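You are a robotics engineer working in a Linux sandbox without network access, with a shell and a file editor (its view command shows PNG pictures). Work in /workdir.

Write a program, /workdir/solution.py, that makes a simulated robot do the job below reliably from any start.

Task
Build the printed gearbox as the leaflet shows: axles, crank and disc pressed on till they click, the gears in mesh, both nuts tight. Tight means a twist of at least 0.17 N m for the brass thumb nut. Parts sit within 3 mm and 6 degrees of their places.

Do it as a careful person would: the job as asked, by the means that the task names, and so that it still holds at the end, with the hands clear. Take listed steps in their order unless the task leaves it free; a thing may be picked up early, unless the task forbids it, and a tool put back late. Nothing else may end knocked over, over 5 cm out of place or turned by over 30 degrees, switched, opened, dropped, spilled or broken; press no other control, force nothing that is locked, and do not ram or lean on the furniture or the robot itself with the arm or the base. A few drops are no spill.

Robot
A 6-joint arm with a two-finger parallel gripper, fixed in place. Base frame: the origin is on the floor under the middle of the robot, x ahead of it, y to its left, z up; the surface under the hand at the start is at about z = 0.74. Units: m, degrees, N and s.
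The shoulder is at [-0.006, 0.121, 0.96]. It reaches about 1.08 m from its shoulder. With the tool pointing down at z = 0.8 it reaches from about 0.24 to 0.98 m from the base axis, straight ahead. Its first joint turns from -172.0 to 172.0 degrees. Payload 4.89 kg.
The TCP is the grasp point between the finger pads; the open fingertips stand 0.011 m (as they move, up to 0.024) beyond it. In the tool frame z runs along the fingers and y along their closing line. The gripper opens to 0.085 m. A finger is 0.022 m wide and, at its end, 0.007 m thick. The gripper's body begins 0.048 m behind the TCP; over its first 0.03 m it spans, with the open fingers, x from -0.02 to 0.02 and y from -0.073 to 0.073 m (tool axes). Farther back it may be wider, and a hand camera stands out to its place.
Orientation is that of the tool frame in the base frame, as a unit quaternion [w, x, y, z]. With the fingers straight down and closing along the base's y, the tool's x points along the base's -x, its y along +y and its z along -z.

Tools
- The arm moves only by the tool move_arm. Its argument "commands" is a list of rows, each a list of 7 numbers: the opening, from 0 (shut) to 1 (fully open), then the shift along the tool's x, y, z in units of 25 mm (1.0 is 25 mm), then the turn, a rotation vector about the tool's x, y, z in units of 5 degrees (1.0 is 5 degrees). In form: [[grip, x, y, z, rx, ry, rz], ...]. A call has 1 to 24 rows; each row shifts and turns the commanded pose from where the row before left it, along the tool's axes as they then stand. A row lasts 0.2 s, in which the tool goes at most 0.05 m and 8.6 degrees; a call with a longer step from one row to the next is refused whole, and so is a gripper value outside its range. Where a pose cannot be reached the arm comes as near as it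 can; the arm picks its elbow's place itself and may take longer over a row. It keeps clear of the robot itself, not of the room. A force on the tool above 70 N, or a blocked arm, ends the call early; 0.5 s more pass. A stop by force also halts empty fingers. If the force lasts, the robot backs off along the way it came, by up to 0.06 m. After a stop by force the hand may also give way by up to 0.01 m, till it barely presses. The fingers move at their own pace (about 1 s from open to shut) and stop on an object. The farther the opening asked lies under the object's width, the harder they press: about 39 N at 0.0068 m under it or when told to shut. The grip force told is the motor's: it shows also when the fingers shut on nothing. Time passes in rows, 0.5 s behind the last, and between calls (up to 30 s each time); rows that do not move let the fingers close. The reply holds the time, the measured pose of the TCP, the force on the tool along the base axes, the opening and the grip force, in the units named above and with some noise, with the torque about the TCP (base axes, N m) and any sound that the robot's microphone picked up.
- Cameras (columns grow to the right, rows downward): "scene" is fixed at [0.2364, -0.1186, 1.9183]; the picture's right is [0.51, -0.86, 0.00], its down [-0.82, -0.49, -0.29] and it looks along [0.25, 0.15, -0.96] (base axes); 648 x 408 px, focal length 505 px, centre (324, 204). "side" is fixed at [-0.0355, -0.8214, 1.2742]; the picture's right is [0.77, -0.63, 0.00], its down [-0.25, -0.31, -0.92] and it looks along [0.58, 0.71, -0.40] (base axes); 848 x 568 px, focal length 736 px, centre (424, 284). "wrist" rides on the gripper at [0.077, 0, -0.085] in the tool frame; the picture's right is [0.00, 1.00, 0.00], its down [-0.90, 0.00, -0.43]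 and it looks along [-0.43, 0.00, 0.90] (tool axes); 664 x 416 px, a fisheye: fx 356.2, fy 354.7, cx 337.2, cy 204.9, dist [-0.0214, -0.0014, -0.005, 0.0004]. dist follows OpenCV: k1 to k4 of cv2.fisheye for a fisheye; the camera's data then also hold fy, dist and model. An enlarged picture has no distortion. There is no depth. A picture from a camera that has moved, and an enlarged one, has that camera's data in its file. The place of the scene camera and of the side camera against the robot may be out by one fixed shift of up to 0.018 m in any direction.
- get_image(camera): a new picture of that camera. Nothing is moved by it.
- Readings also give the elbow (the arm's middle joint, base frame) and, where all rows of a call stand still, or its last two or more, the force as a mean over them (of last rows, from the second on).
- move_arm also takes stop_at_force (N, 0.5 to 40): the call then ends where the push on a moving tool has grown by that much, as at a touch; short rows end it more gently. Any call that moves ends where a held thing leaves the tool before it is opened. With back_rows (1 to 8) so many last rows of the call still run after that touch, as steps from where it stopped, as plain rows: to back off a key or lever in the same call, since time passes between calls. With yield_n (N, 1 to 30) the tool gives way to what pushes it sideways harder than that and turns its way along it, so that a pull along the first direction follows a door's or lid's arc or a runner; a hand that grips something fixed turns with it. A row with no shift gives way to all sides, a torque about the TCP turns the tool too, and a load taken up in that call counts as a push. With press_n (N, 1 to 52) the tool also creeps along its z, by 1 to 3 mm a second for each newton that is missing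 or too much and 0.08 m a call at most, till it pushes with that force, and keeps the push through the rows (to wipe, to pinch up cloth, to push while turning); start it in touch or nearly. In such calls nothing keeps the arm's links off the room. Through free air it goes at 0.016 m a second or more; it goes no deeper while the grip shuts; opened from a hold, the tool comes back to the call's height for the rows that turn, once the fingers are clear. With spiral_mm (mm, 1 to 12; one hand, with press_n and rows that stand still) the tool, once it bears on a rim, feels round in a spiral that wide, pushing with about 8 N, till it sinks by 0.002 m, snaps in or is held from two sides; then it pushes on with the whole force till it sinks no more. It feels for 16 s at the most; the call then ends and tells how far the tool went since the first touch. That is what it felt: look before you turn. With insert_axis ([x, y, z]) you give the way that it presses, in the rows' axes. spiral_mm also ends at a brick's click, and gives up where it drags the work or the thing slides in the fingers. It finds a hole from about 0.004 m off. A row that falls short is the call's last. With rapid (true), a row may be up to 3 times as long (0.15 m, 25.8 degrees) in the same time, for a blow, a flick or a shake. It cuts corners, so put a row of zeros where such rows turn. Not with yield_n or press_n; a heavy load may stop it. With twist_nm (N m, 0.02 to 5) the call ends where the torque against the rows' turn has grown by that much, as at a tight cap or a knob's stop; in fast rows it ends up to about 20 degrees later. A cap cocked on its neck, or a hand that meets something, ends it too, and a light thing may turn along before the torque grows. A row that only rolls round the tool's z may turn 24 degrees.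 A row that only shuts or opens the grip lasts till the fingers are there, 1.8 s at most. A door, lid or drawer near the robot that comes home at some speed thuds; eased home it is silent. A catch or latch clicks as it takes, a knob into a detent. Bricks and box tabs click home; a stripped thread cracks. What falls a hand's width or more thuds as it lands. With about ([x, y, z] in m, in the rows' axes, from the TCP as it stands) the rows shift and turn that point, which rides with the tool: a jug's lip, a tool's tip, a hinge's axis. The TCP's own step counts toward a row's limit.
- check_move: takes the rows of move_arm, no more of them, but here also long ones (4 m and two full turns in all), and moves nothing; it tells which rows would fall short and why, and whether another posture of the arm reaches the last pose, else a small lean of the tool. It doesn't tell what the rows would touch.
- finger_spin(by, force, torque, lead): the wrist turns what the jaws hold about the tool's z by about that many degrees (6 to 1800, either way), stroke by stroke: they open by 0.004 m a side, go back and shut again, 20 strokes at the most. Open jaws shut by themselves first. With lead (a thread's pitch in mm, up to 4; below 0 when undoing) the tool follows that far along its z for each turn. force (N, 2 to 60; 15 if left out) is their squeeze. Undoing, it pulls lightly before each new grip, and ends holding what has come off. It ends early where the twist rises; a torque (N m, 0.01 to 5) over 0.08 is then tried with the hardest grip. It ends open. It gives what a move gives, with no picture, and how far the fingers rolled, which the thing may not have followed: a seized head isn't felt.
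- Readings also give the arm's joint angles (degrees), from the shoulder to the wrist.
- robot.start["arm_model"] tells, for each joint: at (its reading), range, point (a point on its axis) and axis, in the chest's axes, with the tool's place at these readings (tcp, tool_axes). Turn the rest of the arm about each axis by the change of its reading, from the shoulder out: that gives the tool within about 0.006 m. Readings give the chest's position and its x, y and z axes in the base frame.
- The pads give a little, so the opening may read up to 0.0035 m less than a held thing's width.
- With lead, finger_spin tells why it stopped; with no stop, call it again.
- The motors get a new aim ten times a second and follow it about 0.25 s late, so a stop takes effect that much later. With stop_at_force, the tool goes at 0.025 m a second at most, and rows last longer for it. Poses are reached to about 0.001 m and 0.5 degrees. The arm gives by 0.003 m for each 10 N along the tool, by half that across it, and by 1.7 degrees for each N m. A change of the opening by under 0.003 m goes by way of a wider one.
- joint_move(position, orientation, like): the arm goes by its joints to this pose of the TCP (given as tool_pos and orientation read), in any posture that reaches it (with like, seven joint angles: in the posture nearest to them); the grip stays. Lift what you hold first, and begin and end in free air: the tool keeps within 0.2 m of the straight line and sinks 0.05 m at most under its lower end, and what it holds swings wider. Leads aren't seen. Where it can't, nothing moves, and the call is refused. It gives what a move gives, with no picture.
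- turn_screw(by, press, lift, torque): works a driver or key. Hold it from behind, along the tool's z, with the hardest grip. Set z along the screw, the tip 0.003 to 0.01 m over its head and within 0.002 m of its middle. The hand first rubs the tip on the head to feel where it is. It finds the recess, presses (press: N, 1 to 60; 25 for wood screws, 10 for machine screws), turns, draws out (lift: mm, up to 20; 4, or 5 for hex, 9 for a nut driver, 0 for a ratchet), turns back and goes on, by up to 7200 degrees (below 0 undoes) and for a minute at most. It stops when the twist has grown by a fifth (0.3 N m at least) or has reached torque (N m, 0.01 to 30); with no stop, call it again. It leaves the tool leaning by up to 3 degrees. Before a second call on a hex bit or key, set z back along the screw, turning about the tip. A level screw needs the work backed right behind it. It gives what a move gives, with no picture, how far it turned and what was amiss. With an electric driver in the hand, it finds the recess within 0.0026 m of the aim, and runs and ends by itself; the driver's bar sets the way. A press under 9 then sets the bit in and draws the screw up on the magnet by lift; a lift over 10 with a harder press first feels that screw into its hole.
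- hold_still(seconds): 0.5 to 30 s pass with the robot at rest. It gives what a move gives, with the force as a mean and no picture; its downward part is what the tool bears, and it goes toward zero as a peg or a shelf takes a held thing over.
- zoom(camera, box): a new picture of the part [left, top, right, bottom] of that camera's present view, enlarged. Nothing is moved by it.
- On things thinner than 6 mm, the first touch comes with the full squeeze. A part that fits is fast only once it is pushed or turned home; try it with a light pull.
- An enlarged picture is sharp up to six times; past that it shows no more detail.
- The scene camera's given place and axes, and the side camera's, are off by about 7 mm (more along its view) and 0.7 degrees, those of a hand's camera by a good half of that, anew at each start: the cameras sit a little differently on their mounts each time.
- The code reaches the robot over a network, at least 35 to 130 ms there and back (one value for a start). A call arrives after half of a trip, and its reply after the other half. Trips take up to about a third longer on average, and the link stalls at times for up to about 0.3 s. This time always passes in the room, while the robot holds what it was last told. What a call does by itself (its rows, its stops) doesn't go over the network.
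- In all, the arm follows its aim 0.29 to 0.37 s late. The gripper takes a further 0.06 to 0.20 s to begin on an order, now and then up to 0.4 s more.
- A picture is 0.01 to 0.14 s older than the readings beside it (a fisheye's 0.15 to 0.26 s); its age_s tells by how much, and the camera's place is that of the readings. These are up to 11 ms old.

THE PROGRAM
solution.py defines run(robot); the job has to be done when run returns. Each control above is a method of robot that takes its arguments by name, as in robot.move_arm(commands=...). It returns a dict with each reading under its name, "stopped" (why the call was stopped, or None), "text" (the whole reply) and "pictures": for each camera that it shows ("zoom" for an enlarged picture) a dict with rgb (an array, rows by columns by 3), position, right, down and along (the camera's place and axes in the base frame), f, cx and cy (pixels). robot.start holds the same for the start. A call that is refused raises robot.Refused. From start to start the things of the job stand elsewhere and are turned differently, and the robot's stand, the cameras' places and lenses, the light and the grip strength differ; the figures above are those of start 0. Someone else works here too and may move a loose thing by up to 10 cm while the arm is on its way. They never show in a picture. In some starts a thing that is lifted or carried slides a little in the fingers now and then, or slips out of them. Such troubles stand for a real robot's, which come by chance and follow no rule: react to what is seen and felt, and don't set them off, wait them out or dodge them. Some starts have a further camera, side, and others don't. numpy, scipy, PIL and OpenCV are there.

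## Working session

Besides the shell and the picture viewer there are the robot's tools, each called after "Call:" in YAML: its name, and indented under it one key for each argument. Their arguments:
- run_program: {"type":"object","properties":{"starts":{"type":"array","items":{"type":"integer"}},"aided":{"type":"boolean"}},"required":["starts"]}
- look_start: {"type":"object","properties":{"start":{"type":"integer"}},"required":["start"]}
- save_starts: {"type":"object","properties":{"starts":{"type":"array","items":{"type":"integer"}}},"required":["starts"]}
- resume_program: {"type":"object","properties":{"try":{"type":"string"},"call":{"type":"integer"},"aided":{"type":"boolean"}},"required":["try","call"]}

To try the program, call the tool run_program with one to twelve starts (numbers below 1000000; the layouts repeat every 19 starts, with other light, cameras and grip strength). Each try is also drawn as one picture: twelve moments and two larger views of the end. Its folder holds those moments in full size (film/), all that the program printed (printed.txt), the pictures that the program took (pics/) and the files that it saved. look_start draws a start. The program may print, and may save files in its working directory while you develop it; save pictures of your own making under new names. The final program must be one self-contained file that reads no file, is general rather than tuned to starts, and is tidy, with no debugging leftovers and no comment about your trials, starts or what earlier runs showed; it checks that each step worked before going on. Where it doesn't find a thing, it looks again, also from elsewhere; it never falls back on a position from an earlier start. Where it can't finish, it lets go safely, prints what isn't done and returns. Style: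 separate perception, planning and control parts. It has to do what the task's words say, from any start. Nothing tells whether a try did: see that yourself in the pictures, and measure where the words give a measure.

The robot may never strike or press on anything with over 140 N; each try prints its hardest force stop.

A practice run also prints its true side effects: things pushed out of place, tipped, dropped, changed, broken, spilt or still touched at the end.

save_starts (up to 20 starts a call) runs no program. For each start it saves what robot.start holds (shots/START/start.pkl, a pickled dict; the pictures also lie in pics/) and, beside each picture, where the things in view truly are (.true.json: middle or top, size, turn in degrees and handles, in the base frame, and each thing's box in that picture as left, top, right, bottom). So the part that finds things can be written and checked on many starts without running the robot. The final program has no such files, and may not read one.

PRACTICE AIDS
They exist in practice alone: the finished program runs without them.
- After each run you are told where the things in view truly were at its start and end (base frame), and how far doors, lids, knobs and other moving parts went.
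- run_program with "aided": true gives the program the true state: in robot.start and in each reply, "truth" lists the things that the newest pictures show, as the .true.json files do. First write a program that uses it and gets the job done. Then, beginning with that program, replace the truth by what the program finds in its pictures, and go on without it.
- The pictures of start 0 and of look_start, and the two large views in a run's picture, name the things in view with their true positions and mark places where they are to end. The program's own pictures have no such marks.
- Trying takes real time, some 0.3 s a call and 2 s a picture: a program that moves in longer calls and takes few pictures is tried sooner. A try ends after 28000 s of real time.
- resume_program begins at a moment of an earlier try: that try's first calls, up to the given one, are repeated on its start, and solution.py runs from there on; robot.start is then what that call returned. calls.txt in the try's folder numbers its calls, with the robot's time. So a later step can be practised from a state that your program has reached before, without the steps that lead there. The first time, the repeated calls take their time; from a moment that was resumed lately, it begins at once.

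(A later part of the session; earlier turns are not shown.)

```bash
cd /workdir && cat src/a_head.py src/b_geom.py src/b_models.py
```

```text
"""Builds the printed gearbox in the order of its leaflet.

Geometry    solid models of the parts, the fixtures and the hand
Perception  the hand camera finds things by colour and fits the models to their edges
Planning    reach, clearance, viewpoints and grips
Control     motions of the arm, and the picking and fitting of the parts

Lengths are in metres unless they are marked MM; angles are in degrees.
"""
import re
from dataclasses import dataclass, field
from functools import cached_property, lru_cache
from itertools import product

import cv2
import numpy as np
from scipy.optimize import least_squares
from scipy.spatial.transform import Rotation

MM = 0.001
UP = np.array([0.0, 0.0, 1.0])


# ======================================================================== geometry

def rotation(vector):
    """Matrix of a rotation vector given in degrees."""
    return cv2.Rodrigues(np.radians(np.asarray(vector, float)))[0]


def rotation_vector(matrix):
    return Rotation.from_matrix(matrix[:3, :3]).as_rotvec(degrees=True)


def frame(position=(0, 0, 0), yaw=0.0, axes=None):
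    pose = np.eye(4)
    pose[:3, :3] = rotation(UP * yaw) if axes is None else axes
    pose[:3, 3] = position
    return pose


def inverse(pose):
    return frame(-pose[:3, :3].T @ pose[:3, 3], axes=pose[:3, :3].T)


def apply(pose, points):
    return np.asarray(points, float) @ pose[:3, :3].T + pose[:3, 3]


def shifted(pose, offset):
    return frame(offset) @ pose


def turned(pose, vector, centre):
    """The pose turned by a rotation vector about a point."""
    turn = rotation(vector)
    return frame(centre - turn @ centre, axes=turn) @ pose


def heading(vector):
    return float(np.degrees(np.arctan2(vector[1], vector[0])))


def direction(yaw):
    return np.array([np.cos(np.radians(yaw)), np.sin(np.radians(yaw)), 0.0])


def wrap(angle, period=360.0):
    return (angle + period / 2) % period - period / 2


def tilt(pose):
    """Angle between the z axis of a pose and the vertical."""
    return float(np.degrees(np.arccos(np.clip(pose[2, 2], -1, 1))))


def length(vector):
    return np.linalg.norm(vector, axis=-1)


class Solid:
    """An upright prism between two heights; it is given in millimetres."""

    def __init__(self, half, low, high, centre=(0, 0), round_=False, bevels=(0, 0)):
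        self.half, self.centre = np.array(half) * MM, np.array(centre) * MM
        self.low, self.high, self.round, self.bevels = low * MM, high * MM, round_, np.array(bevels) * MM

    def outline(self):
        """Points along the rim and their outward normals."""
        if self.round:
            angle = np.linspace(0, 2 * np.pi, int(np.clip(self.half[0] * 5000, 24, 72)), False)
            normals = np.stack([np.cos(angle), np.sin(angle)], 1)
            return self.centre + normals * self.half, normals
        points, normals = [], []
        for normal in np.array([[1, 0], [0, 1], [-1, 0], [0, -1]]):
            along = normal[::-1] * self.half
            run = np.linspace(-0.88, 0.88, int(np.clip(length(along) * 700, 4, 50)))
            points.append(self.centre + normal * self.half + run[:, None] * along)
            normals.append(np.tile(normal, (len(run), 1)))
        return np.vstack(points), np.vstack(normals).astype(float)

    def distance(self, points):
        """Horizontal distance of points from the footprint, negative inside it."""
        offset = points[..., :2] - self.centre
        if self.round:
            return length(offset) - self.half[0]
        outside = abs(offset) - self.half
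        return length(np.maximum(outside, 0)) + np.minimum(outside.max(-1), 0)

    def surface(self, spacing):
        """Points that cover the walls and both faces."""
        runs = [np.linspace(-half, half, int(2 * half / spacing) + 2) for half in self.half]
        face = np.stack(np.meshgrid(*runs), -1).reshape(-1, 2)
        if self.round:
            radius = self.half[0] - self.distance(self.centre + self.half * [1, 0])
            rim = np.array([direction(a)[:2] for a in np.linspace(0, 360, int(7 * radius / spacing) + 5, False)]) * radius
            face = np.vstack([face[length(face) < radius], rim])
        else:
            rim = face[(abs(face) == self.half).any(1)]
        levels = np.linspace(self.low, self.high, int((self.high - self.low) / spacing) + 2)
        layers = [(face if z in (self.low, self.high) else rim, z) for z in levels]
        return np.vstack([np.column_stack([layer + self.centre, np.full(len(layer), z)]) for layer, z in layers])

    def hides(self, points, eye, skin=0.3 * MM):
        """Which of the lines from the points to the eye pass through the solid."""
        start = points - np.r_[self.centre, (self.low + self.high) / 2]
        ray = eye - points + 1e-12
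        half = np.r_[self.half, (self.high - self.low) / 2] - skin
        first, second = (-half - start) / ray, (half - start) / ray
        enter, leave = np.minimum(first, second).max(1), np.maximum(first, second).min(1)
        if self.round:
            square = (ray[:, :2] ** 2).sum(1)
            nearest = -(start[:, :2] * ray[:, :2]).sum(1) / square
            spread = nearest ** 2 - ((start[:, :2] ** 2).sum(1) - half[0] ** 2) / square
            chord = np.sqrt(np.maximum(spread, 0))
            enter, leave = np.maximum(enter, nearest - chord), np.minimum(leave, nearest + chord)
        return np.maximum(enter, 0) < np.minimum(leave, 1)


def cylinder(radius, low=0, high=0, centre=(0, 0), bevels=(0, 0)):
    return Solid((radius, radius), low, high, centre, True, bevels)


def block(half_x, half_y, low=0, high=0, centre=(0, 0)):
    return Solid((half_x, half_y), low, high, centre)


class Cog(Solid):
    """A toothed wheel of module 2 with a tooth on the x axis."""

    def __init__(self, teeth, low, high):
        super().__init__((teeth - 2.5,) * 2, low, high, round_=True, bevels=(1.5, 1.5))
        self.teeth = teeth

    def outline(self):
        root = self.half[0] / MM
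        flank = [(root + 1.5, 1.45, 0.1, 1), (root + 3.3, 0.9, 0.3, 0.95)]
        tooth = np.array(flank + [(x, -y, nx, -ny) for x, y, nx, ny in flank] + [(root + 4.4, 0, 1, 0)])
        turns = [rotation(UP * 360 / self.teeth * k)[:2, :2].T for k in range(self.teeth)]
        return np.vstack([tooth[:, :2] @ t for t in turns]) * MM, np.vstack([tooth[:, 2:] @ t for t in turns])

    def distance(self, points):
        return super().distance(points) - 4.5 * MM


@dataclass(eq=False)
class Model:
    """The shape of a thing: solids, and outlines (holes, prints) marked on their faces."""
    name: str
    colour: str
    solids: list
    marks: list = field(default_factory=list)    # (solid, height in mm, +1 on an upper face or -1 on a lower one)
    period: float = 0.0                          # the turn after which it looks the same; 0 if it is round

    @cached_property
    def height(self):
        return max(solid.high for solid in self.solids)

    @cached_property
    def radius(self):
        return max(length(solid.outline()[0]).max() for solid in self.solids)

    @cached_property
    def cloud(self):
        return np.vstack([solid.surface(4 * MM if solid.half.min() < 30 * MM else 10 * MM) for solid in self.solids])

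    @cached_property
    def corners(self):
        return np.array([(*(solid.centre + solid.half * (x, y)), z) for solid in self.solids
                         for x, y, z in product((-1, 1), (-1, 1), (solid.low, solid.high))])

    def distance(self, points):
        """Distance of points from the model, negative inside it."""
        nearest = np.full(len(points), np.inf)
        for solid in self.solids:
            across, upward = solid.distance(points), np.maximum(solid.low - points[:, 2], points[:, 2] - solid.high)
            outside = np.hypot(np.maximum(across, 0), np.maximum(upward, 0))
            nearest = np.minimum(nearest, outside + np.minimum(np.maximum(across, upward), 0))
        return nearest

    @cached_property
    def rims(self):
        """All rims as rows of: point, outward normal, facing, and whether a wall starts there."""
        rims = [(s, z, facing, 1) for s in self.solids
                for z, facing in ((s.low + s.bevels[0], -1), (s.high - s.bevels[1], 1))]
        rims += [(s, z * MM, facing, 0) for s, z, facing in self.marks]
        rows = []
        for solid, z, facing, walled in rims:
            points, normals = solid.outline()
            one = np.ones((len(points), 1))
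            rows.append(np.hstack([points, one * z, normals, one * 0, one * facing, one * walled]))
        return np.vstack(rows)

    def edges(self, eye):
        """Points, tangents and weights of the edges that face an eye given in the model's frame."""
        points, normals, facing, walled = self.rims[:, :3], self.rims[:, 3:6], self.rims[:, 6], self.rims[:, 7] > 0
        face = (eye[2] - points[:, 2]) * facing > 0
        wall = (((eye - points) * normals).sum(1) > 0) & walled
        shown = face | wall
        found = [(points[shown], np.cross(UP, normals[shown]), np.where(face & wall, 0.3, 1.0)[shown])]
        for solid in self.solids:
            away = eye[:2] - solid.centre
            if solid.round and not isinstance(solid, Cog) and length(away) > 1.5 * solid.half[0]:
                spread = np.degrees(np.arccos(solid.half[0] / length(away)))
                count = int((solid.high - solid.low) * min(1.0, length(away) / abs(eye[2] - solid.high)) / (1.5 * MM))
                heights = np.linspace(solid.low, solid.high, count + 2)[1:-1]
                for side in (-spread, spread):
                    foot = np.r_[solid.centre, 0] + direction(heading(away) + side) * solid.half[0]
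                    found.append((foot + heights[:, None] * UP, np.tile(UP, (count, 1)), np.ones(count)))
        return [np.concatenate(column) for column in zip(*found)]


@dataclass(eq=False)
class Thing:
    """A model at a pose."""
    model: Model
    pose: np.ndarray
    match: float = 0.0

    @property
    def position(self):
        return self.pose[:3, 3]

    @property
    def middle(self):
        return apply(self.pose, UP * self.model.height / 2)

    @property
    def yaw(self):
        return heading(self.pose[:3, 1]) - 90

    @property
    def cloud(self):
        return apply(self.pose, self.model.cloud)

    def at(self, pose):
        return Thing(self.model, pose, self.match)

    def hides(self, points, eye):
        back = inverse(self.pose)
        points, eye = apply(back, points), apply(back, eye)
        return np.any([solid.hides(points, eye) for solid in self.model.solids], axis=0)


# ======================================================================== the parts and the fixtures (mm)

def bore(radius, height):
    return [(cylinder(radius), height, 1), (cylinder(radius), 0, -1)]


def sleeve(name, colour, height, hole):
    return Model(name, colour, [cylinder(9, 0, height, bevels=(0.5, 0.5))], bore(hole, height))


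def double_gear(colour):
    faces = [(cylinder(9.7), 18, 1), (cylinder(23.4), 9, 1), (cylinder(23.4), 0, -1)]
    return Model(f"{colour} gear", colour, [Cog(26, 0, 9), Cog(12, 9, 18)], bore(4.3, 18) + faces, 180)


def gear_with_tube(name, colour, teeth, wheel, height):
    return Model(name, colour, [Cog(teeth, 0, wheel), cylinder(8.9, wheel, height, bevels=(0, 0.9))], bore(4.2, height), 360 / teeth)


PITCH, STUD, DECK = 38.8, 104.2, 22
AXLE_X = [(k - 1.5) * PITCH for k in range(4)]

BASE = Model("base", "black",
             [block(119, 39.5, 0, 8), block(116, 33, 8, DECK)]
             + [cylinder(3, DECK, 90, (x, 0), bevels=(0, 1)) for x in (-STUD, STUD)],
             [(cylinder(4.2, centre=(x, 0)), DECK, 1) for x in AXLE_X] + [(block(30, 5.5, centre=(-75, -26)), DECK, 1)], 360)
AXLE = Model("axle", "steel", [cylinder(4, 0, 70, bevels=(1.4, 1.4))], bore(2.8, 70))
SHORT = sleeve("short spacer", "white", 9, 4.4)
MEDIUM = sleeve("medium spacer", "yellow", 18, 4.4)
LONG = sleeve("long spacer", "purple", 27, 4.4)
PILLAR = sleeve("pillar", "black", 46, 3.5)
NUT = Model("thumb nut", "brass", [cylinder(12.3, 0, 11.5)], bore(3.4, 11.5))
PINION = gear_with_tube("pinion", "orange", 12, 18, 66)
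BLUE, GREEN = double_gear("blue"), double_gear("green")
RED = gear_with_tube("output gear", "red", 26, 9, 39)
BAR = Model("bridge bar", "teal", [block(116, 15, 0, 8)],
            [(cylinder(radius, centre=(side * x, 0)), z, facing) for x, radius in ((STUD, 3.75), (58.2, 9.75), (19.4, 4.65))
             for side in (-1, 1) for z, facing in ((8, 1), (0, -1))], 180)
CRANK = Model("crank", "orange", [cylinder(13, 0, 15), block(28.4, 7.7, 15, 21, (4.8, 0)), cylinder(7.7, 15, 21, (33.2, 0)),
                                  cylinder(6, 21, 40, (33.2, 0), bevels=(0, 1.3))], [], 360)
DISC = Model("disc", "red", [cylinder(13, 0, 15), cylinder(26, 15, 24)])


def tray(name, *fittings):
    rims = [block(2.5, 144, 6, 11, (x, 0)) for x in (-107, 107)] + [block(109.5, 2.5, 6, 11, (0, y)) for y in (-141.5, 141.5)]
    return Model(name, "grey", [block(109.5, 144, 0, 6), *rims, *fittings], period=360)


AXLE_TRAY = tray("axle tray", block(11, 105, 6, 21.5, (68, 0)), *(cylinder(3, 6, 18, (0, y)) for y in (50, 100)))
BAR_TRAY = tray("bar tray", *(block(20, 4, 6, 18, (85, y)) for y in (-81, 81)))
LEAFLET = Model("leaflet", "cream", [block(151, 205, -3, 0, (151, 0))], period=360)
LEANING_BACK = frame(axes=rotation((0, -60, 0)))
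RACK_PLACES = [(68, y, 6) for y in (-90, -30, 30, 90)]


# ======================================================================== the hand (mm, tool frame)

WIDEST = 85 * MM


def fingertip(gap):
    """How far beyond the TCP the fingertips stand at an opening."""
    link = 57.15 * MM
    return 24 * MM - link + np.sqrt(link ** 2 - (gap / 2 - 6 * MM) ** 2)


@lru_cache(maxsize=None)
def hand_model(gap_mm):
    inner, tip = gap_mm / 2, fingertip(gap_mm * MM) / MM
    solids = [block(20, 45, -90, -62), cylinder(42, -190, -85)]
    for side in (-1, 1):
        for half_x, near, far, low, high in ((11, inner, inner + 7, tip - 38, tip),
                                             (8, inner + 7, inner + 13, tip - 38, tip - 6),
                                             (20, inner + 1, inner + 16, tip - 60, tip - 38),
                                             (14, inner + 16, inner + 32, tip - 60, tip - 43),
                                             (20, min(inner, inner / 2 + 4), max(inner + 32, 62), -95, tip - 58)):
            solids.append(block(half_x, (far - near) / 2, low, high, (0, side * (near + far) / 2)))
    return Model("hand", "black", solids)


HOUSING = Model("camera and its bracket", "black", [block(20, 20, -122, -78, (82, 0)), block(16, 8, -135, -105, (52, 0)),
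                                                    block(14, 26, -135, -88, (-50, 0)), cylinder(46, -200, -150)])
```

```bash
cd /workdir && cat src/c_view.py src/e_arm.py src/f_ctl.py
```

```text
# ======================================================================== perception

CAMERA_ON_TOOL = frame((0.0768, 0, -0.0844), axes=np.array([[0, -0.9026, -0.4305], [1, 0, 0], [0, -0.4305, 0.9026]]))


def mount_error(numbers):
    return frame(numbers[:3], axes=rotation(numbers[3:]))


class View:
    """A picture with its camera; `blockers` are things that may hide what is looked for."""

    def __init__(self, picture, mount=np.eye(4), blockers=()):
        self.rgb = picture["rgb"]
        left, _, right = np.linalg.svd(np.array([picture["right"], picture["down"], picture["along"]], float).T)
        self.stated = frame(picture["position"], axes=left @ right)
        self.focal = np.array([picture["f"], picture.get("fy", picture["f"])])
        self.centre = np.array([picture["cx"], picture["cy"]]) - 0.5
        self.fisheye = picture.get("dist")
        self.size = np.array(self.rgb.shape[1::-1])
        self.blockers = list(blockers)
        self.contrasts = {}
        self.remount(mount)

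    def remount(self, mount):
        self.pose = self.stated @ mount
        self.eye = self.pose[:3, 3]

    def bend(self, angle):
        return angle * np.polyval([*self.fisheye[::-1], 1], angle * angle)

    def project(self, points):
        local = (points - self.eye) @ self.pose[:3, :3]
        if self.fisheye is None:
            scale = 1 / np.maximum(local[..., 2], 1e-4)
        else:
            across = np.hypot(local[..., 0], local[..., 1]) + 1e-9
            scale = self.bend(np.minimum(np.arctan2(across, local[..., 2]), 1.5)) / across
        return local[..., :2] * scale[..., None] * self.focal + self.centre

    def at_height(self, pixels, z):
        """Where the rays through the pixels meet the level z."""
        flat = (np.asarray(pixels, float) - self.centre) / self.focal
        if self.fisheye is not None:
            bent = length(flat)[..., None] + 1e-9
            angles = np.linspace(0, 1.4, 200)
            flat = flat / bent * np.tan(np.interp(bent, self.bend(angles), angles))
        rays = np.concatenate([flat, np.ones_like(flat[..., :1])], -1) @ self.pose[:3, :3].T
        return self.eye + rays * (z - self.eye[2]) / np.minimum(rays[..., 2:], -1e-3)

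    def pixel(self, point):
        """The length that one pixel covers at a point."""
        return length(point - self.eye) / self.focal[0]

    def covers(self, pixels, border=3):
        return ((pixels > border) & (pixels < self.size - 1 - border)).all(-1)

    @cached_property
    def balanced(self):
        """The picture with its colour cast taken out."""
        image = cv2.GaussianBlur(self.rgb.astype(np.float32), (0, 0), 0.8)
        some = image[::6, ::6].reshape(-1, 3) + 1
        grey = some[(some.min(1) > 0.78 * some.max(1)) & (some.min(1) > 35)]
        cast = np.median(grey / grey.mean(1, keepdims=True), axis=0) if len(grey) > 50 else np.ones(3)
        return image / cast.astype(np.float32)

    @cached_property
    def features(self):
        """Brightness and two colour differences, all free of the exposure."""
        red, green, blue = cv2.split(self.balanced)
        level = (red + green + blue) / 3 + 20
        return cv2.merge([np.log(level), (red - green) / level, ((red + green) / 2 - blue) / level])

    def sample(self, image, pixels):
        return cv2.remap(image, pixels.astype(np.float32), None, cv2.INTER_LINEAR, borderMode=cv2.BORDER_REPLICATE)

    def contrast(self, level):
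        """Edge strength (0 to 1) in eight directions, in a picture reduced by 2 ** level."""
        if level not in self.contrasts:
            image = self.features
            for _ in range(level):
                image = cv2.pyrDown(image)
            across, down = cv2.Sobel(image, -1, 1, 0) / 4, cv2.Sobel(image, -1, 0, 1) / 4
            xx, xy, yy = (across * across).sum(2), (across * down).sum(2), (down * down).sum(2)
            strength = np.sqrt(xx + yy)
            strength /= strength + 0.08
            angle = np.arctan2(2 * xy, xx - yy)
            self.contrasts[level] = np.stack([strength * np.maximum(np.cos(angle - k * np.pi / 4), 0) for k in range(8)])
        return self.contrasts[level]

    def edges(self, thing, border=3):
        """The edges of a thing that show: points, their pixels, normals in the picture and weights."""
        points, tangents, weights = thing.model.edges(apply(inverse(thing.pose), self.eye))
        points, tangents = apply(thing.pose, points), tangents @ thing.pose[:3, :3].T
        pixels = self.project(points)
        shown = self.covers(pixels, border) & ~thing.hides(points, self.eye)
        for blocker in self.blockers:
            if shown.any():
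                shown[shown] = ~blocker.hides(points[shown], self.eye)
        points, pixels = points[shown], pixels[shown]
        along = self.project(points + tangents[shown] * 1e-4) - pixels
        normals = along[:, ::-1] * [1, -1] / (length(along)[:, None] + 1e-12)
        return points, pixels, normals, weights[shown]

    def nearest_edges(self, pixels, normals, reach):
        """For each pixel, the offset along its normal to the likeliest edge within reach, and its contrast."""
        steps = np.arange(-np.ceil(reach) - 1.5, np.ceil(reach) + 1.6, 0.5)
        profile = self.sample(self.features, pixels[:, None] + normals[:, None] * steps[:, None])
        slope = length(profile[:, 4:] - profile[:, :-4])
        before, peak, after = slope[:, :-2], slope[:, 1:-1], slope[:, 2:]
        steps = steps[3:-3]
        merit = np.where((peak >= before) & (peak >= after), peak, 0)
        best = (merit / (merit + 0.15) * np.exp(-0.7 * (steps / reach) ** 2)).argmax(1)
        pick = np.arange(len(best)), best
        curve = np.minimum(before[pick] - 2 * peak[pick] + after[pick], -1e-6)
        return steps[best] + 0.25 * np.clip((before[pick] - after[pick]) / curve, -2, 2), merit[pick]


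def certainty(contrast):
    return np.clip((contrast - 0.015) / 0.05, 0, 1)


def sweep(views, thing, offsets, step):
    """How well the thing's edges meet edges in the pictures when it is shifted by each offset."""
    total, weight = np.zeros(len(offsets)), 1e-9
    for view in views:
        points, pixels, normals, weights = view.edges(thing)
        if len(points) < 8:
            continue
        some = np.unique(np.linspace(0, len(points) - 1, 110).astype(int))
        level = int(np.clip(np.round(np.log2(step / view.pixel(points[len(points) // 2]) / 1.2)), 0, 4))
        contrast = view.contrast(level)
        planes = np.round(np.arctan2(normals[some, 1], normals[some, 0]) * 8 / np.pi).astype(int) % 8
        where = np.round(view.project(points[some] + offsets[:, None]) / 2 ** level).astype(int)
        columns, rows = where[..., 0].clip(0, contrast.shape[2] - 1), where[..., 1].clip(0, contrast.shape[1] - 1)
        total += contrast[planes, rows, columns] @ weights[some] * len(points) / len(some)
        weight += weights.sum()
    return total / weight


def grid(reach, step, axes=((1, 0, 0), (0, 1, 0))):
    """Offsets that fill a disc in the plane of two axes."""
    run = np.arange(-np.ceil(reach / step), np.ceil(reach / step) + 0.5) * step
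    flat = np.stack(np.meshgrid(run, run), -1).reshape(-1, 2)
    return flat[length(flat) <= reach + step / 2] @ np.array(axes, float)


def search(views, things, offsets, step):
    """The best of several trial poses, each shifted by all the offsets."""
    best = None
    for thing in things:
        scores = sweep(views, thing, offsets, step)
        if best is None or scores.max() > best.match:
            best = Thing(thing.model, shifted(thing.pose, offsets[scores.argmax()]), scores.max())
    return best


def refine(views, thing, freedom, reach=2 * MM, axes=np.eye(3)):
    """Fits a thing to the edges near it. `freedom` gives the expected shift (mm) and turn about `axes`."""
    scale = np.array(freedom, float) * np.r_[[MM] * 3, [np.pi / 180] * 3]
    moved = np.zeros(6)
    for share in (1, 1, 0.6, 0.4, 0.25, 0.15, 0.15):
        rows, errors, weights, widths = [np.zeros((0, 6))], [[]], [[]], [[]]
        for view in views:
            points, pixels, normals, weight = view.edges(thing)
            if len(points) < 4:
                continue
            span = max(2.0, reach * share / view.pixel(thing.middle))
            offset, contrast = view.nearest_edges(pixels, normals, span)
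            pull = np.stack([((view.project(points + axis * 1e-5) - pixels) * normals).sum(1) for axis in axes.T], 1) * 1e5
            rows.append(np.hstack([pull, np.cross((points - thing.middle) @ axes, pull)]) * scale)
            errors.append(offset)
            weights.append(weight * certainty(contrast) * 0.3)
            widths.append(np.full(len(offset), span / 2.5))
        rows, errors, weights, widths = map(np.concatenate, (rows, errors, weights, widths))
        step = np.zeros(6)
        for _ in range(4):
            trust = weights / (1 + ((errors - rows @ step) / widths) ** 2) / widths ** 2
            step = np.linalg.solve(rows.T @ (rows * trust[:, None]) + np.eye(6), rows.T @ (errors * trust) - moved)
        moved += step
        step *= scale
        thing = thing.at(shifted(turned(thing.pose, axes @ np.degrees(step[3:]), thing.middle), axes @ step[:3]))
    thing.match = agreement(views, thing)
    return thing


def agreement(views, thing, slack=0.35 * MM):
    """The share of the thing's visible edges that the pictures show in their places."""
    met, total = 0.0, 3.0
    for view in views:
        _, pixels, normals, weights = view.edges(thing)
        if len(pixels):
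            span = max(1.2, slack / view.pixel(thing.middle))
            offset, contrast = view.nearest_edges(pixels, normals, span)
            _, lengthwise = view.nearest_edges(pixels, normals[:, ::-1] * [1, -1], 0.5)
            met += (weights * certainty(contrast) * (abs(offset) <= span) * (contrast > lengthwise)).sum()
            total += weights.sum()
    return met / total


# ======================================================================== planning

def hand_axes(yaw, pitch=0.0):
    """Tool axes that point down, leaning by `pitch` about the closing line; the camera looks towards `yaw`."""
    return rotation(UP * yaw) @ np.diag([-1.0, 1.0, -1.0]) @ rotation((0, pitch, 0))


@dataclass
class Posture:
    swivel: float       # the first joint
    roll: float         # the last joint
    stretch: float      # the share of its full length that the arm spans
    reach: float        # the distance of the wrist from the first joint's axis
    skew: float         # how far the tool leans out of the arm's plane
    wrist: np.ndarray   # the middles of the three wrist joints

    def possible(self, slack=0.0):
        return (0.185 < self.stretch < 0.982 + 0.006 * slack and self.reach > 0.2 and abs(self.roll) < 170 + 2 * slack
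                and abs(self.swivel) < 165 and abs(self.skew) < 60)


class Kinematics:
    """Closed-form postures of the arm, with the elbow up as it starts."""

    def __init__(self, start):
        model = start["arm_model"]
        points, side = np.array(model["point"]), np.array(model["axis"][1])
        self.origin = points[0] + start["chest position"]
        offsets = (points - points[0]) @ side
        flat = points - offsets[:, None] * side
        self.upper_arm, self.forearm = length(flat[3] - flat[1]), length(flat[4] - flat[3])
        self.offset, self.wrist_width = offsets[6], offsets[6] - offsets[4]
        self.wrist_length, self.hand_length = length(flat[6] - flat[5]) / np.sqrt(2), length(model["tcp"] - points[6])
        self.hand_length += self.wrist_length

    def posture(self, pose):
        along = pose[:3, 2]
        outer = pose[:3, 3] - along * self.hand_length
        away = outer - self.origin
        swivel = heading(away) - np.degrees(np.arcsin(min(1.0, self.offset / (length(away[:2]) + 1e-9))))
        side = direction(swivel + 90)
        link = np.cross(side, along)
        link /= length(link) + 1e-9
        middle = outer + link * self.wrist_length
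        roll = np.degrees(np.arctan2(np.cross(link, pose[:3, 0]) @ along, link @ pose[:3, 0]))
        inner = middle - side * self.wrist_width
        stretch = length(middle - side * self.offset - self.origin) / (self.upper_arm + self.forearm)
        skew = np.degrees(np.arcsin(side @ along))
        return Posture(swivel, roll, stretch, length(away[:2]), skew, np.array([outer, middle, inner]))

    def blend(self, start, goal, step=45 * MM):
        """Poses on the way to the goal: round the first joint, with the last one turning evenly within its range."""
        first, last = self.posture(start), self.posture(goal)
        spin = (last.swivel - last.roll) - (first.swivel - first.roll)
        lean = rotation_vector((rotation(UP * spin) @ start[:3, :3]).T @ goal[:3, :3])
        ends = np.array([(heading(away), length(away[:2]), away[2]) for away in np.array([start, goal])[:, :3, 3] - self.origin])

        def between(share):
            angle, radius, z = ends[0] + (ends[1] - ends[0]) * share
            pose = frame(self.origin + direction(angle) * radius + UP * z,
                         axes=rotation(UP * spin * share) @ start[:3, :3] @ rotation(lean * share))
            return pose @ frame(yaw=first.roll + (last.roll - first.roll) * share - self.posture(pose).roll)

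        count = 1
        while True:
            poses = [between(share) for share in np.linspace(0, 1, count + 1)]
            steps = [inverse(before) @ after for before, after in zip(poses, poses[1:])]
            excess = max(max(length(one[:3, 3]) / step, length(rotation_vector(one)) / 8) for one in steps)
            if excess <= 1.001:
                return poses[1:]
            count = int(np.ceil(count * excess))

    def drawn_in(self, pose, by=0.0):
        """The pose brought nearer to the robot by at least so much, and till it is within reach."""
        inward = -direction(heading(pose[:3, 3] - self.origin))
        pose = shifted(pose, inward * np.clip(self.posture(pose).reach - 0.35, 0, by))
        while self.posture(pose).stretch > 0.982 and self.posture(pose).reach > 0.35:
            pose = shifted(pose, inward * 5 * MM)
        return pose


class Space:
    """The things that the hand has to keep clear of."""

    def __init__(self, kinematics, table, things):
        self.kinematics, self.table, self.things = kinematics, table, things
        self.points = np.vstack([thing.cloud for thing in things] + [np.zeros((0, 3))])

    def room(self, pose, gap, load=None, above=-np.inf):
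        """The least distance of the hand, the wrist and a load from the table and from what stands `above` a level."""
        hand, wrist = hand_model(round(gap / MM)), self.kinematics.posture(pose).wrist
        points = self.points[self.points[:, 2] > above]
        local = apply(inverse(pose), points)
        near = local[(abs(local[:, :2]) < (0.13, 0.11)).all(1) & (local[:, 2] < 0.05) & (local[:, 2] > -0.22)]
        high = points[points[:, 2] > wrist[:, 2].min() - 0.09]
        gaps = [hand.distance(near), HOUSING.distance(near) - 3 * MM, length(high[:, None] - wrist).ravel() - 0.07]
        if above < self.table:
            corners = apply(pose, np.vstack([hand.corners, HOUSING.corners]))
            gaps += [corners[:, 2] - self.table, wrist[:, 2] - 0.07 - self.table]
        if load is not None:
            near = local[length(local - load.middle) < load.model.radius + load.model.height + 0.02]
            gaps.append(load.model.distance(apply(inverse(load.pose), near)))
        return np.concatenate(gaps + [[0.03]]).min()

    def level_to_pass(self, start, goal, width):
        """The top of the highest thing, the leaflet aside, near the way between two poses."""
        track = np.array([pose[:2, 3] for pose in [start, *self.kinematics.blend(start, goal)]])
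        tops = [self.table]
        for thing in self.things:
            if thing.model is not LEAFLET and length(track - thing.middle[:2]).min() < thing.model.radius + width:
                tops.append(thing.cloud[:, 2].max())
        return max(tops)

    def route(self, start, goal, gap, load=None, step=45 * MM):
        """Poses that lead up, over everything and down to the goal; None if there is no clear way."""
        corners = hand_model(round(gap / MM)).corners
        if load is not None:
            corners = np.vstack([corners, load.cloud])
        level = self.level_to_pass(start, goal, 0.12 if load is None else 0.08 + load.model.radius) + 0.02

        def raised(pose, extra, inward):
            lack = level + extra - apply(pose, corners)[:, 2].min()
            return self.kinematics.drawn_in(shifted(pose, UP * max(0, lack)), inward)

        for extra, inward in ((0, 0), (0.04, 0), (0, 0.1), (0.05, 0.2), (0.1, 0.3), (0.1, 0.5)):
            stops = [start, raised(start, extra, 0), raised(start, extra, inward), raised(goal, extra, inward),
                     raised(goal, extra, 0), goal]
            poses = [pose for here, there in zip(stops, stops[1:]) if not np.allclose(here, there)
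                     for pose in self.kinematics.blend(here, there, step)]
            least = min(8 * MM, self.room(start, gap, load) - MM, self.room(goal, gap, load) - MM)
            if all(self.kinematics.posture(pose).possible(slack=2) and self.room(pose, gap, load) > least for pose in poses):
                return poses
        return None

    def lookout(self, target, distance, yaw, pitch=0.0, roll=0.0, bearing=25.0):
        """The pose from which the camera has the target at a distance, `bearing` degrees off the tool's z."""
        axes = hand_axes(yaw, pitch) @ rotation((roll, 0, 0))
        sight = rotation((0, -bearing, 0)) @ UP * distance
        return frame(target - axes @ (CAMERA_ON_TOOL[:3, 3] + sight), axes=axes)

    def free(self, pose, gap=WIDEST):
        return self.kinematics.posture(pose).possible() and self.room(pose, gap) > 20 * MM

    def viewpoints(self, target, distance, yaw, bearing=25.0, blockers=()):
        """Free poses with a clear sight of the target, those nearest to the wish first."""
        choices = product((1, 1.25, 1.55, 2), range(-180, 180, 20), (0, -10, 10, -20, 20, -30, 30))
        for far, turn, pitch in sorted(choices, key=lambda c: c[0] * 3 + abs(c[1]) / 60 + abs(c[2]) / 14):
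            pose = self.lookout(target, distance * far, yaw + turn, pitch, bearing=bearing)
            eye = apply(pose, CAMERA_ON_TOOL[:3, 3])
            if self.free(pose) and not any(thing.hides(target[None], eye)[0] for thing in blockers):
                yield pose


# ======================================================================== control

GIVE = 0.3 * MM    # how far the arm gives along the tool for each newton


class Arm:
    """The robot's calls in terms of poses."""

    def __init__(self, robot):
        self.robot = robot
        self.kinematics = Kinematics(robot.start)
        self.lens = robot.start["pictures"].get("wrist") or robot.get_image(camera="wrist")["pictures"]["wrist"]
        self.bias = apply(View(self.lens).stated, inverse(CAMERA_ON_TOOL)[:3, 3]) - robot.start["tool_pos"]
        self.read(robot.start)
        self.lose_track()
        self.opening = min(self.gap, WIDEST)
        self.mount = np.eye(4)

    def read(self, reply):
        w, x, y, z = reply["orientation"]
        self.pose = frame(reply["tool_pos"] + self.bias, axes=Rotation.from_quat([x, y, z, w]).as_matrix())
        self.gap, self.force, self.reply = reply["finger_gap"], np.array(reply["ft_force"]), reply
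        return reply

    def follow(self, poses, still=1, **options):
        """Runs through the poses; tells whether the arm got through without a stop."""
        grip = float(np.clip(self.opening / WIDEST, 0, 1))
        poses = [*poses] + [poses[-1] if poses else self.aim] * still
        for first in range(0, len(poses), 24):
            path = [self.aim, *poses[first:first + 24]]
            steps = [inverse(before) @ after for before, after in zip(path, path[1:])]
            rows = [[grip, *(step[:3, 3] / 0.025).tolist(), *(rotation_vector(step) / 5).tolist()] for step in steps]
            stopped = self.read(self.robot.move_arm(commands=rows, **options))["stopped"]
            self.track(path, stopped, "press_n" in options)
            if stopped:
                return False
        return True

    def track(self, path, stopped, pressed):
        """Keeps up with the commanded pose, from which the next rows will start."""
        here = self.pose[:3, 3]
        strides = length(np.diff([pose[:3, 3] for pose in path], axis=0))
        self.aim = path[-1]
        self.doubt += (0.003 * strides.sum()) ** 2
        if stopped and "on the row's line" in stopped:
            row = min(int(re.search(r"row (\d+)", stopped).group(1)), len(path) - 1)
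            before, line = path[row - 1], path[row][:3, 3] - path[row - 1][:3, 3]
            self.aim = shifted(before, line * ((here - before[:3, 3]) @ line) / (line @ line + 1e-12))
        elif stopped or "out of reach" in self.reply["text"]:
            self.lose_track()
        elif pressed:
            self.aim = shifted(self.aim, UP * (here[2] - self.aim[2, 3] - self.force[2] * GIVE))
            self.doubt += (0.5 * MM) ** 2
        elif strides.sum() > 2 * MM and length(self.force) < 2:
            scatter = (0.5 * MM if strides.max() < 6 * MM else 1.4 * MM) ** 2
            gain = self.doubt / (self.doubt + scatter)
            self.aim = shifted(self.aim, gain * (here - self.aim[:3, 3]))
            self.aim = turned(self.aim, 0.3 * rotation_vector(self.pose @ inverse(self.aim)), self.aim[:3, 3])
            self.doubt *= 1 - gain

    def lose_track(self):
        self.aim, self.doubt = self.pose, MM ** 2

    def move(self, goal, step=45 * MM, **options):
        return self.follow(self.kinematics.blend(self.aim, goal, step), **options)

    def shift(self, offset, **options):
        return self.move(shifted(self.aim, offset), **options)

    def set_fingers(self, opening, **options):
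        self.opening = opening
        self.follow([], **options)

    def view(self, centre=None, radius=0.0, blockers=()):
        """A picture from the hand camera: all that it sees, or an enlarged part around a point."""
        if centre is None:
            picture = self.robot.get_image(camera="wrist")["pictures"]["wrist"]
        else:
            whole = View(self.lens)
            whole.stated = self.pose @ CAMERA_ON_TOOL
            whole.remount(self.mount)
            half = np.clip(radius / whole.pixel(centre), 56, whole.size[1] / 2)
            middle = np.clip(whole.project(centre), half, whole.size - half)
            box = np.r_[middle - half, middle + half].round().astype(int).tolist()
            picture = self.robot.zoom(camera="wrist", box=box)["pictures"]["zoom"]
        view = View(picture, self.mount, blockers)
        self.pose = view.stated @ inverse(CAMERA_ON_TOOL)
        view.blockers.append(Thing(hand_model(round(self.gap / MM)), self.pose))
        return view
```

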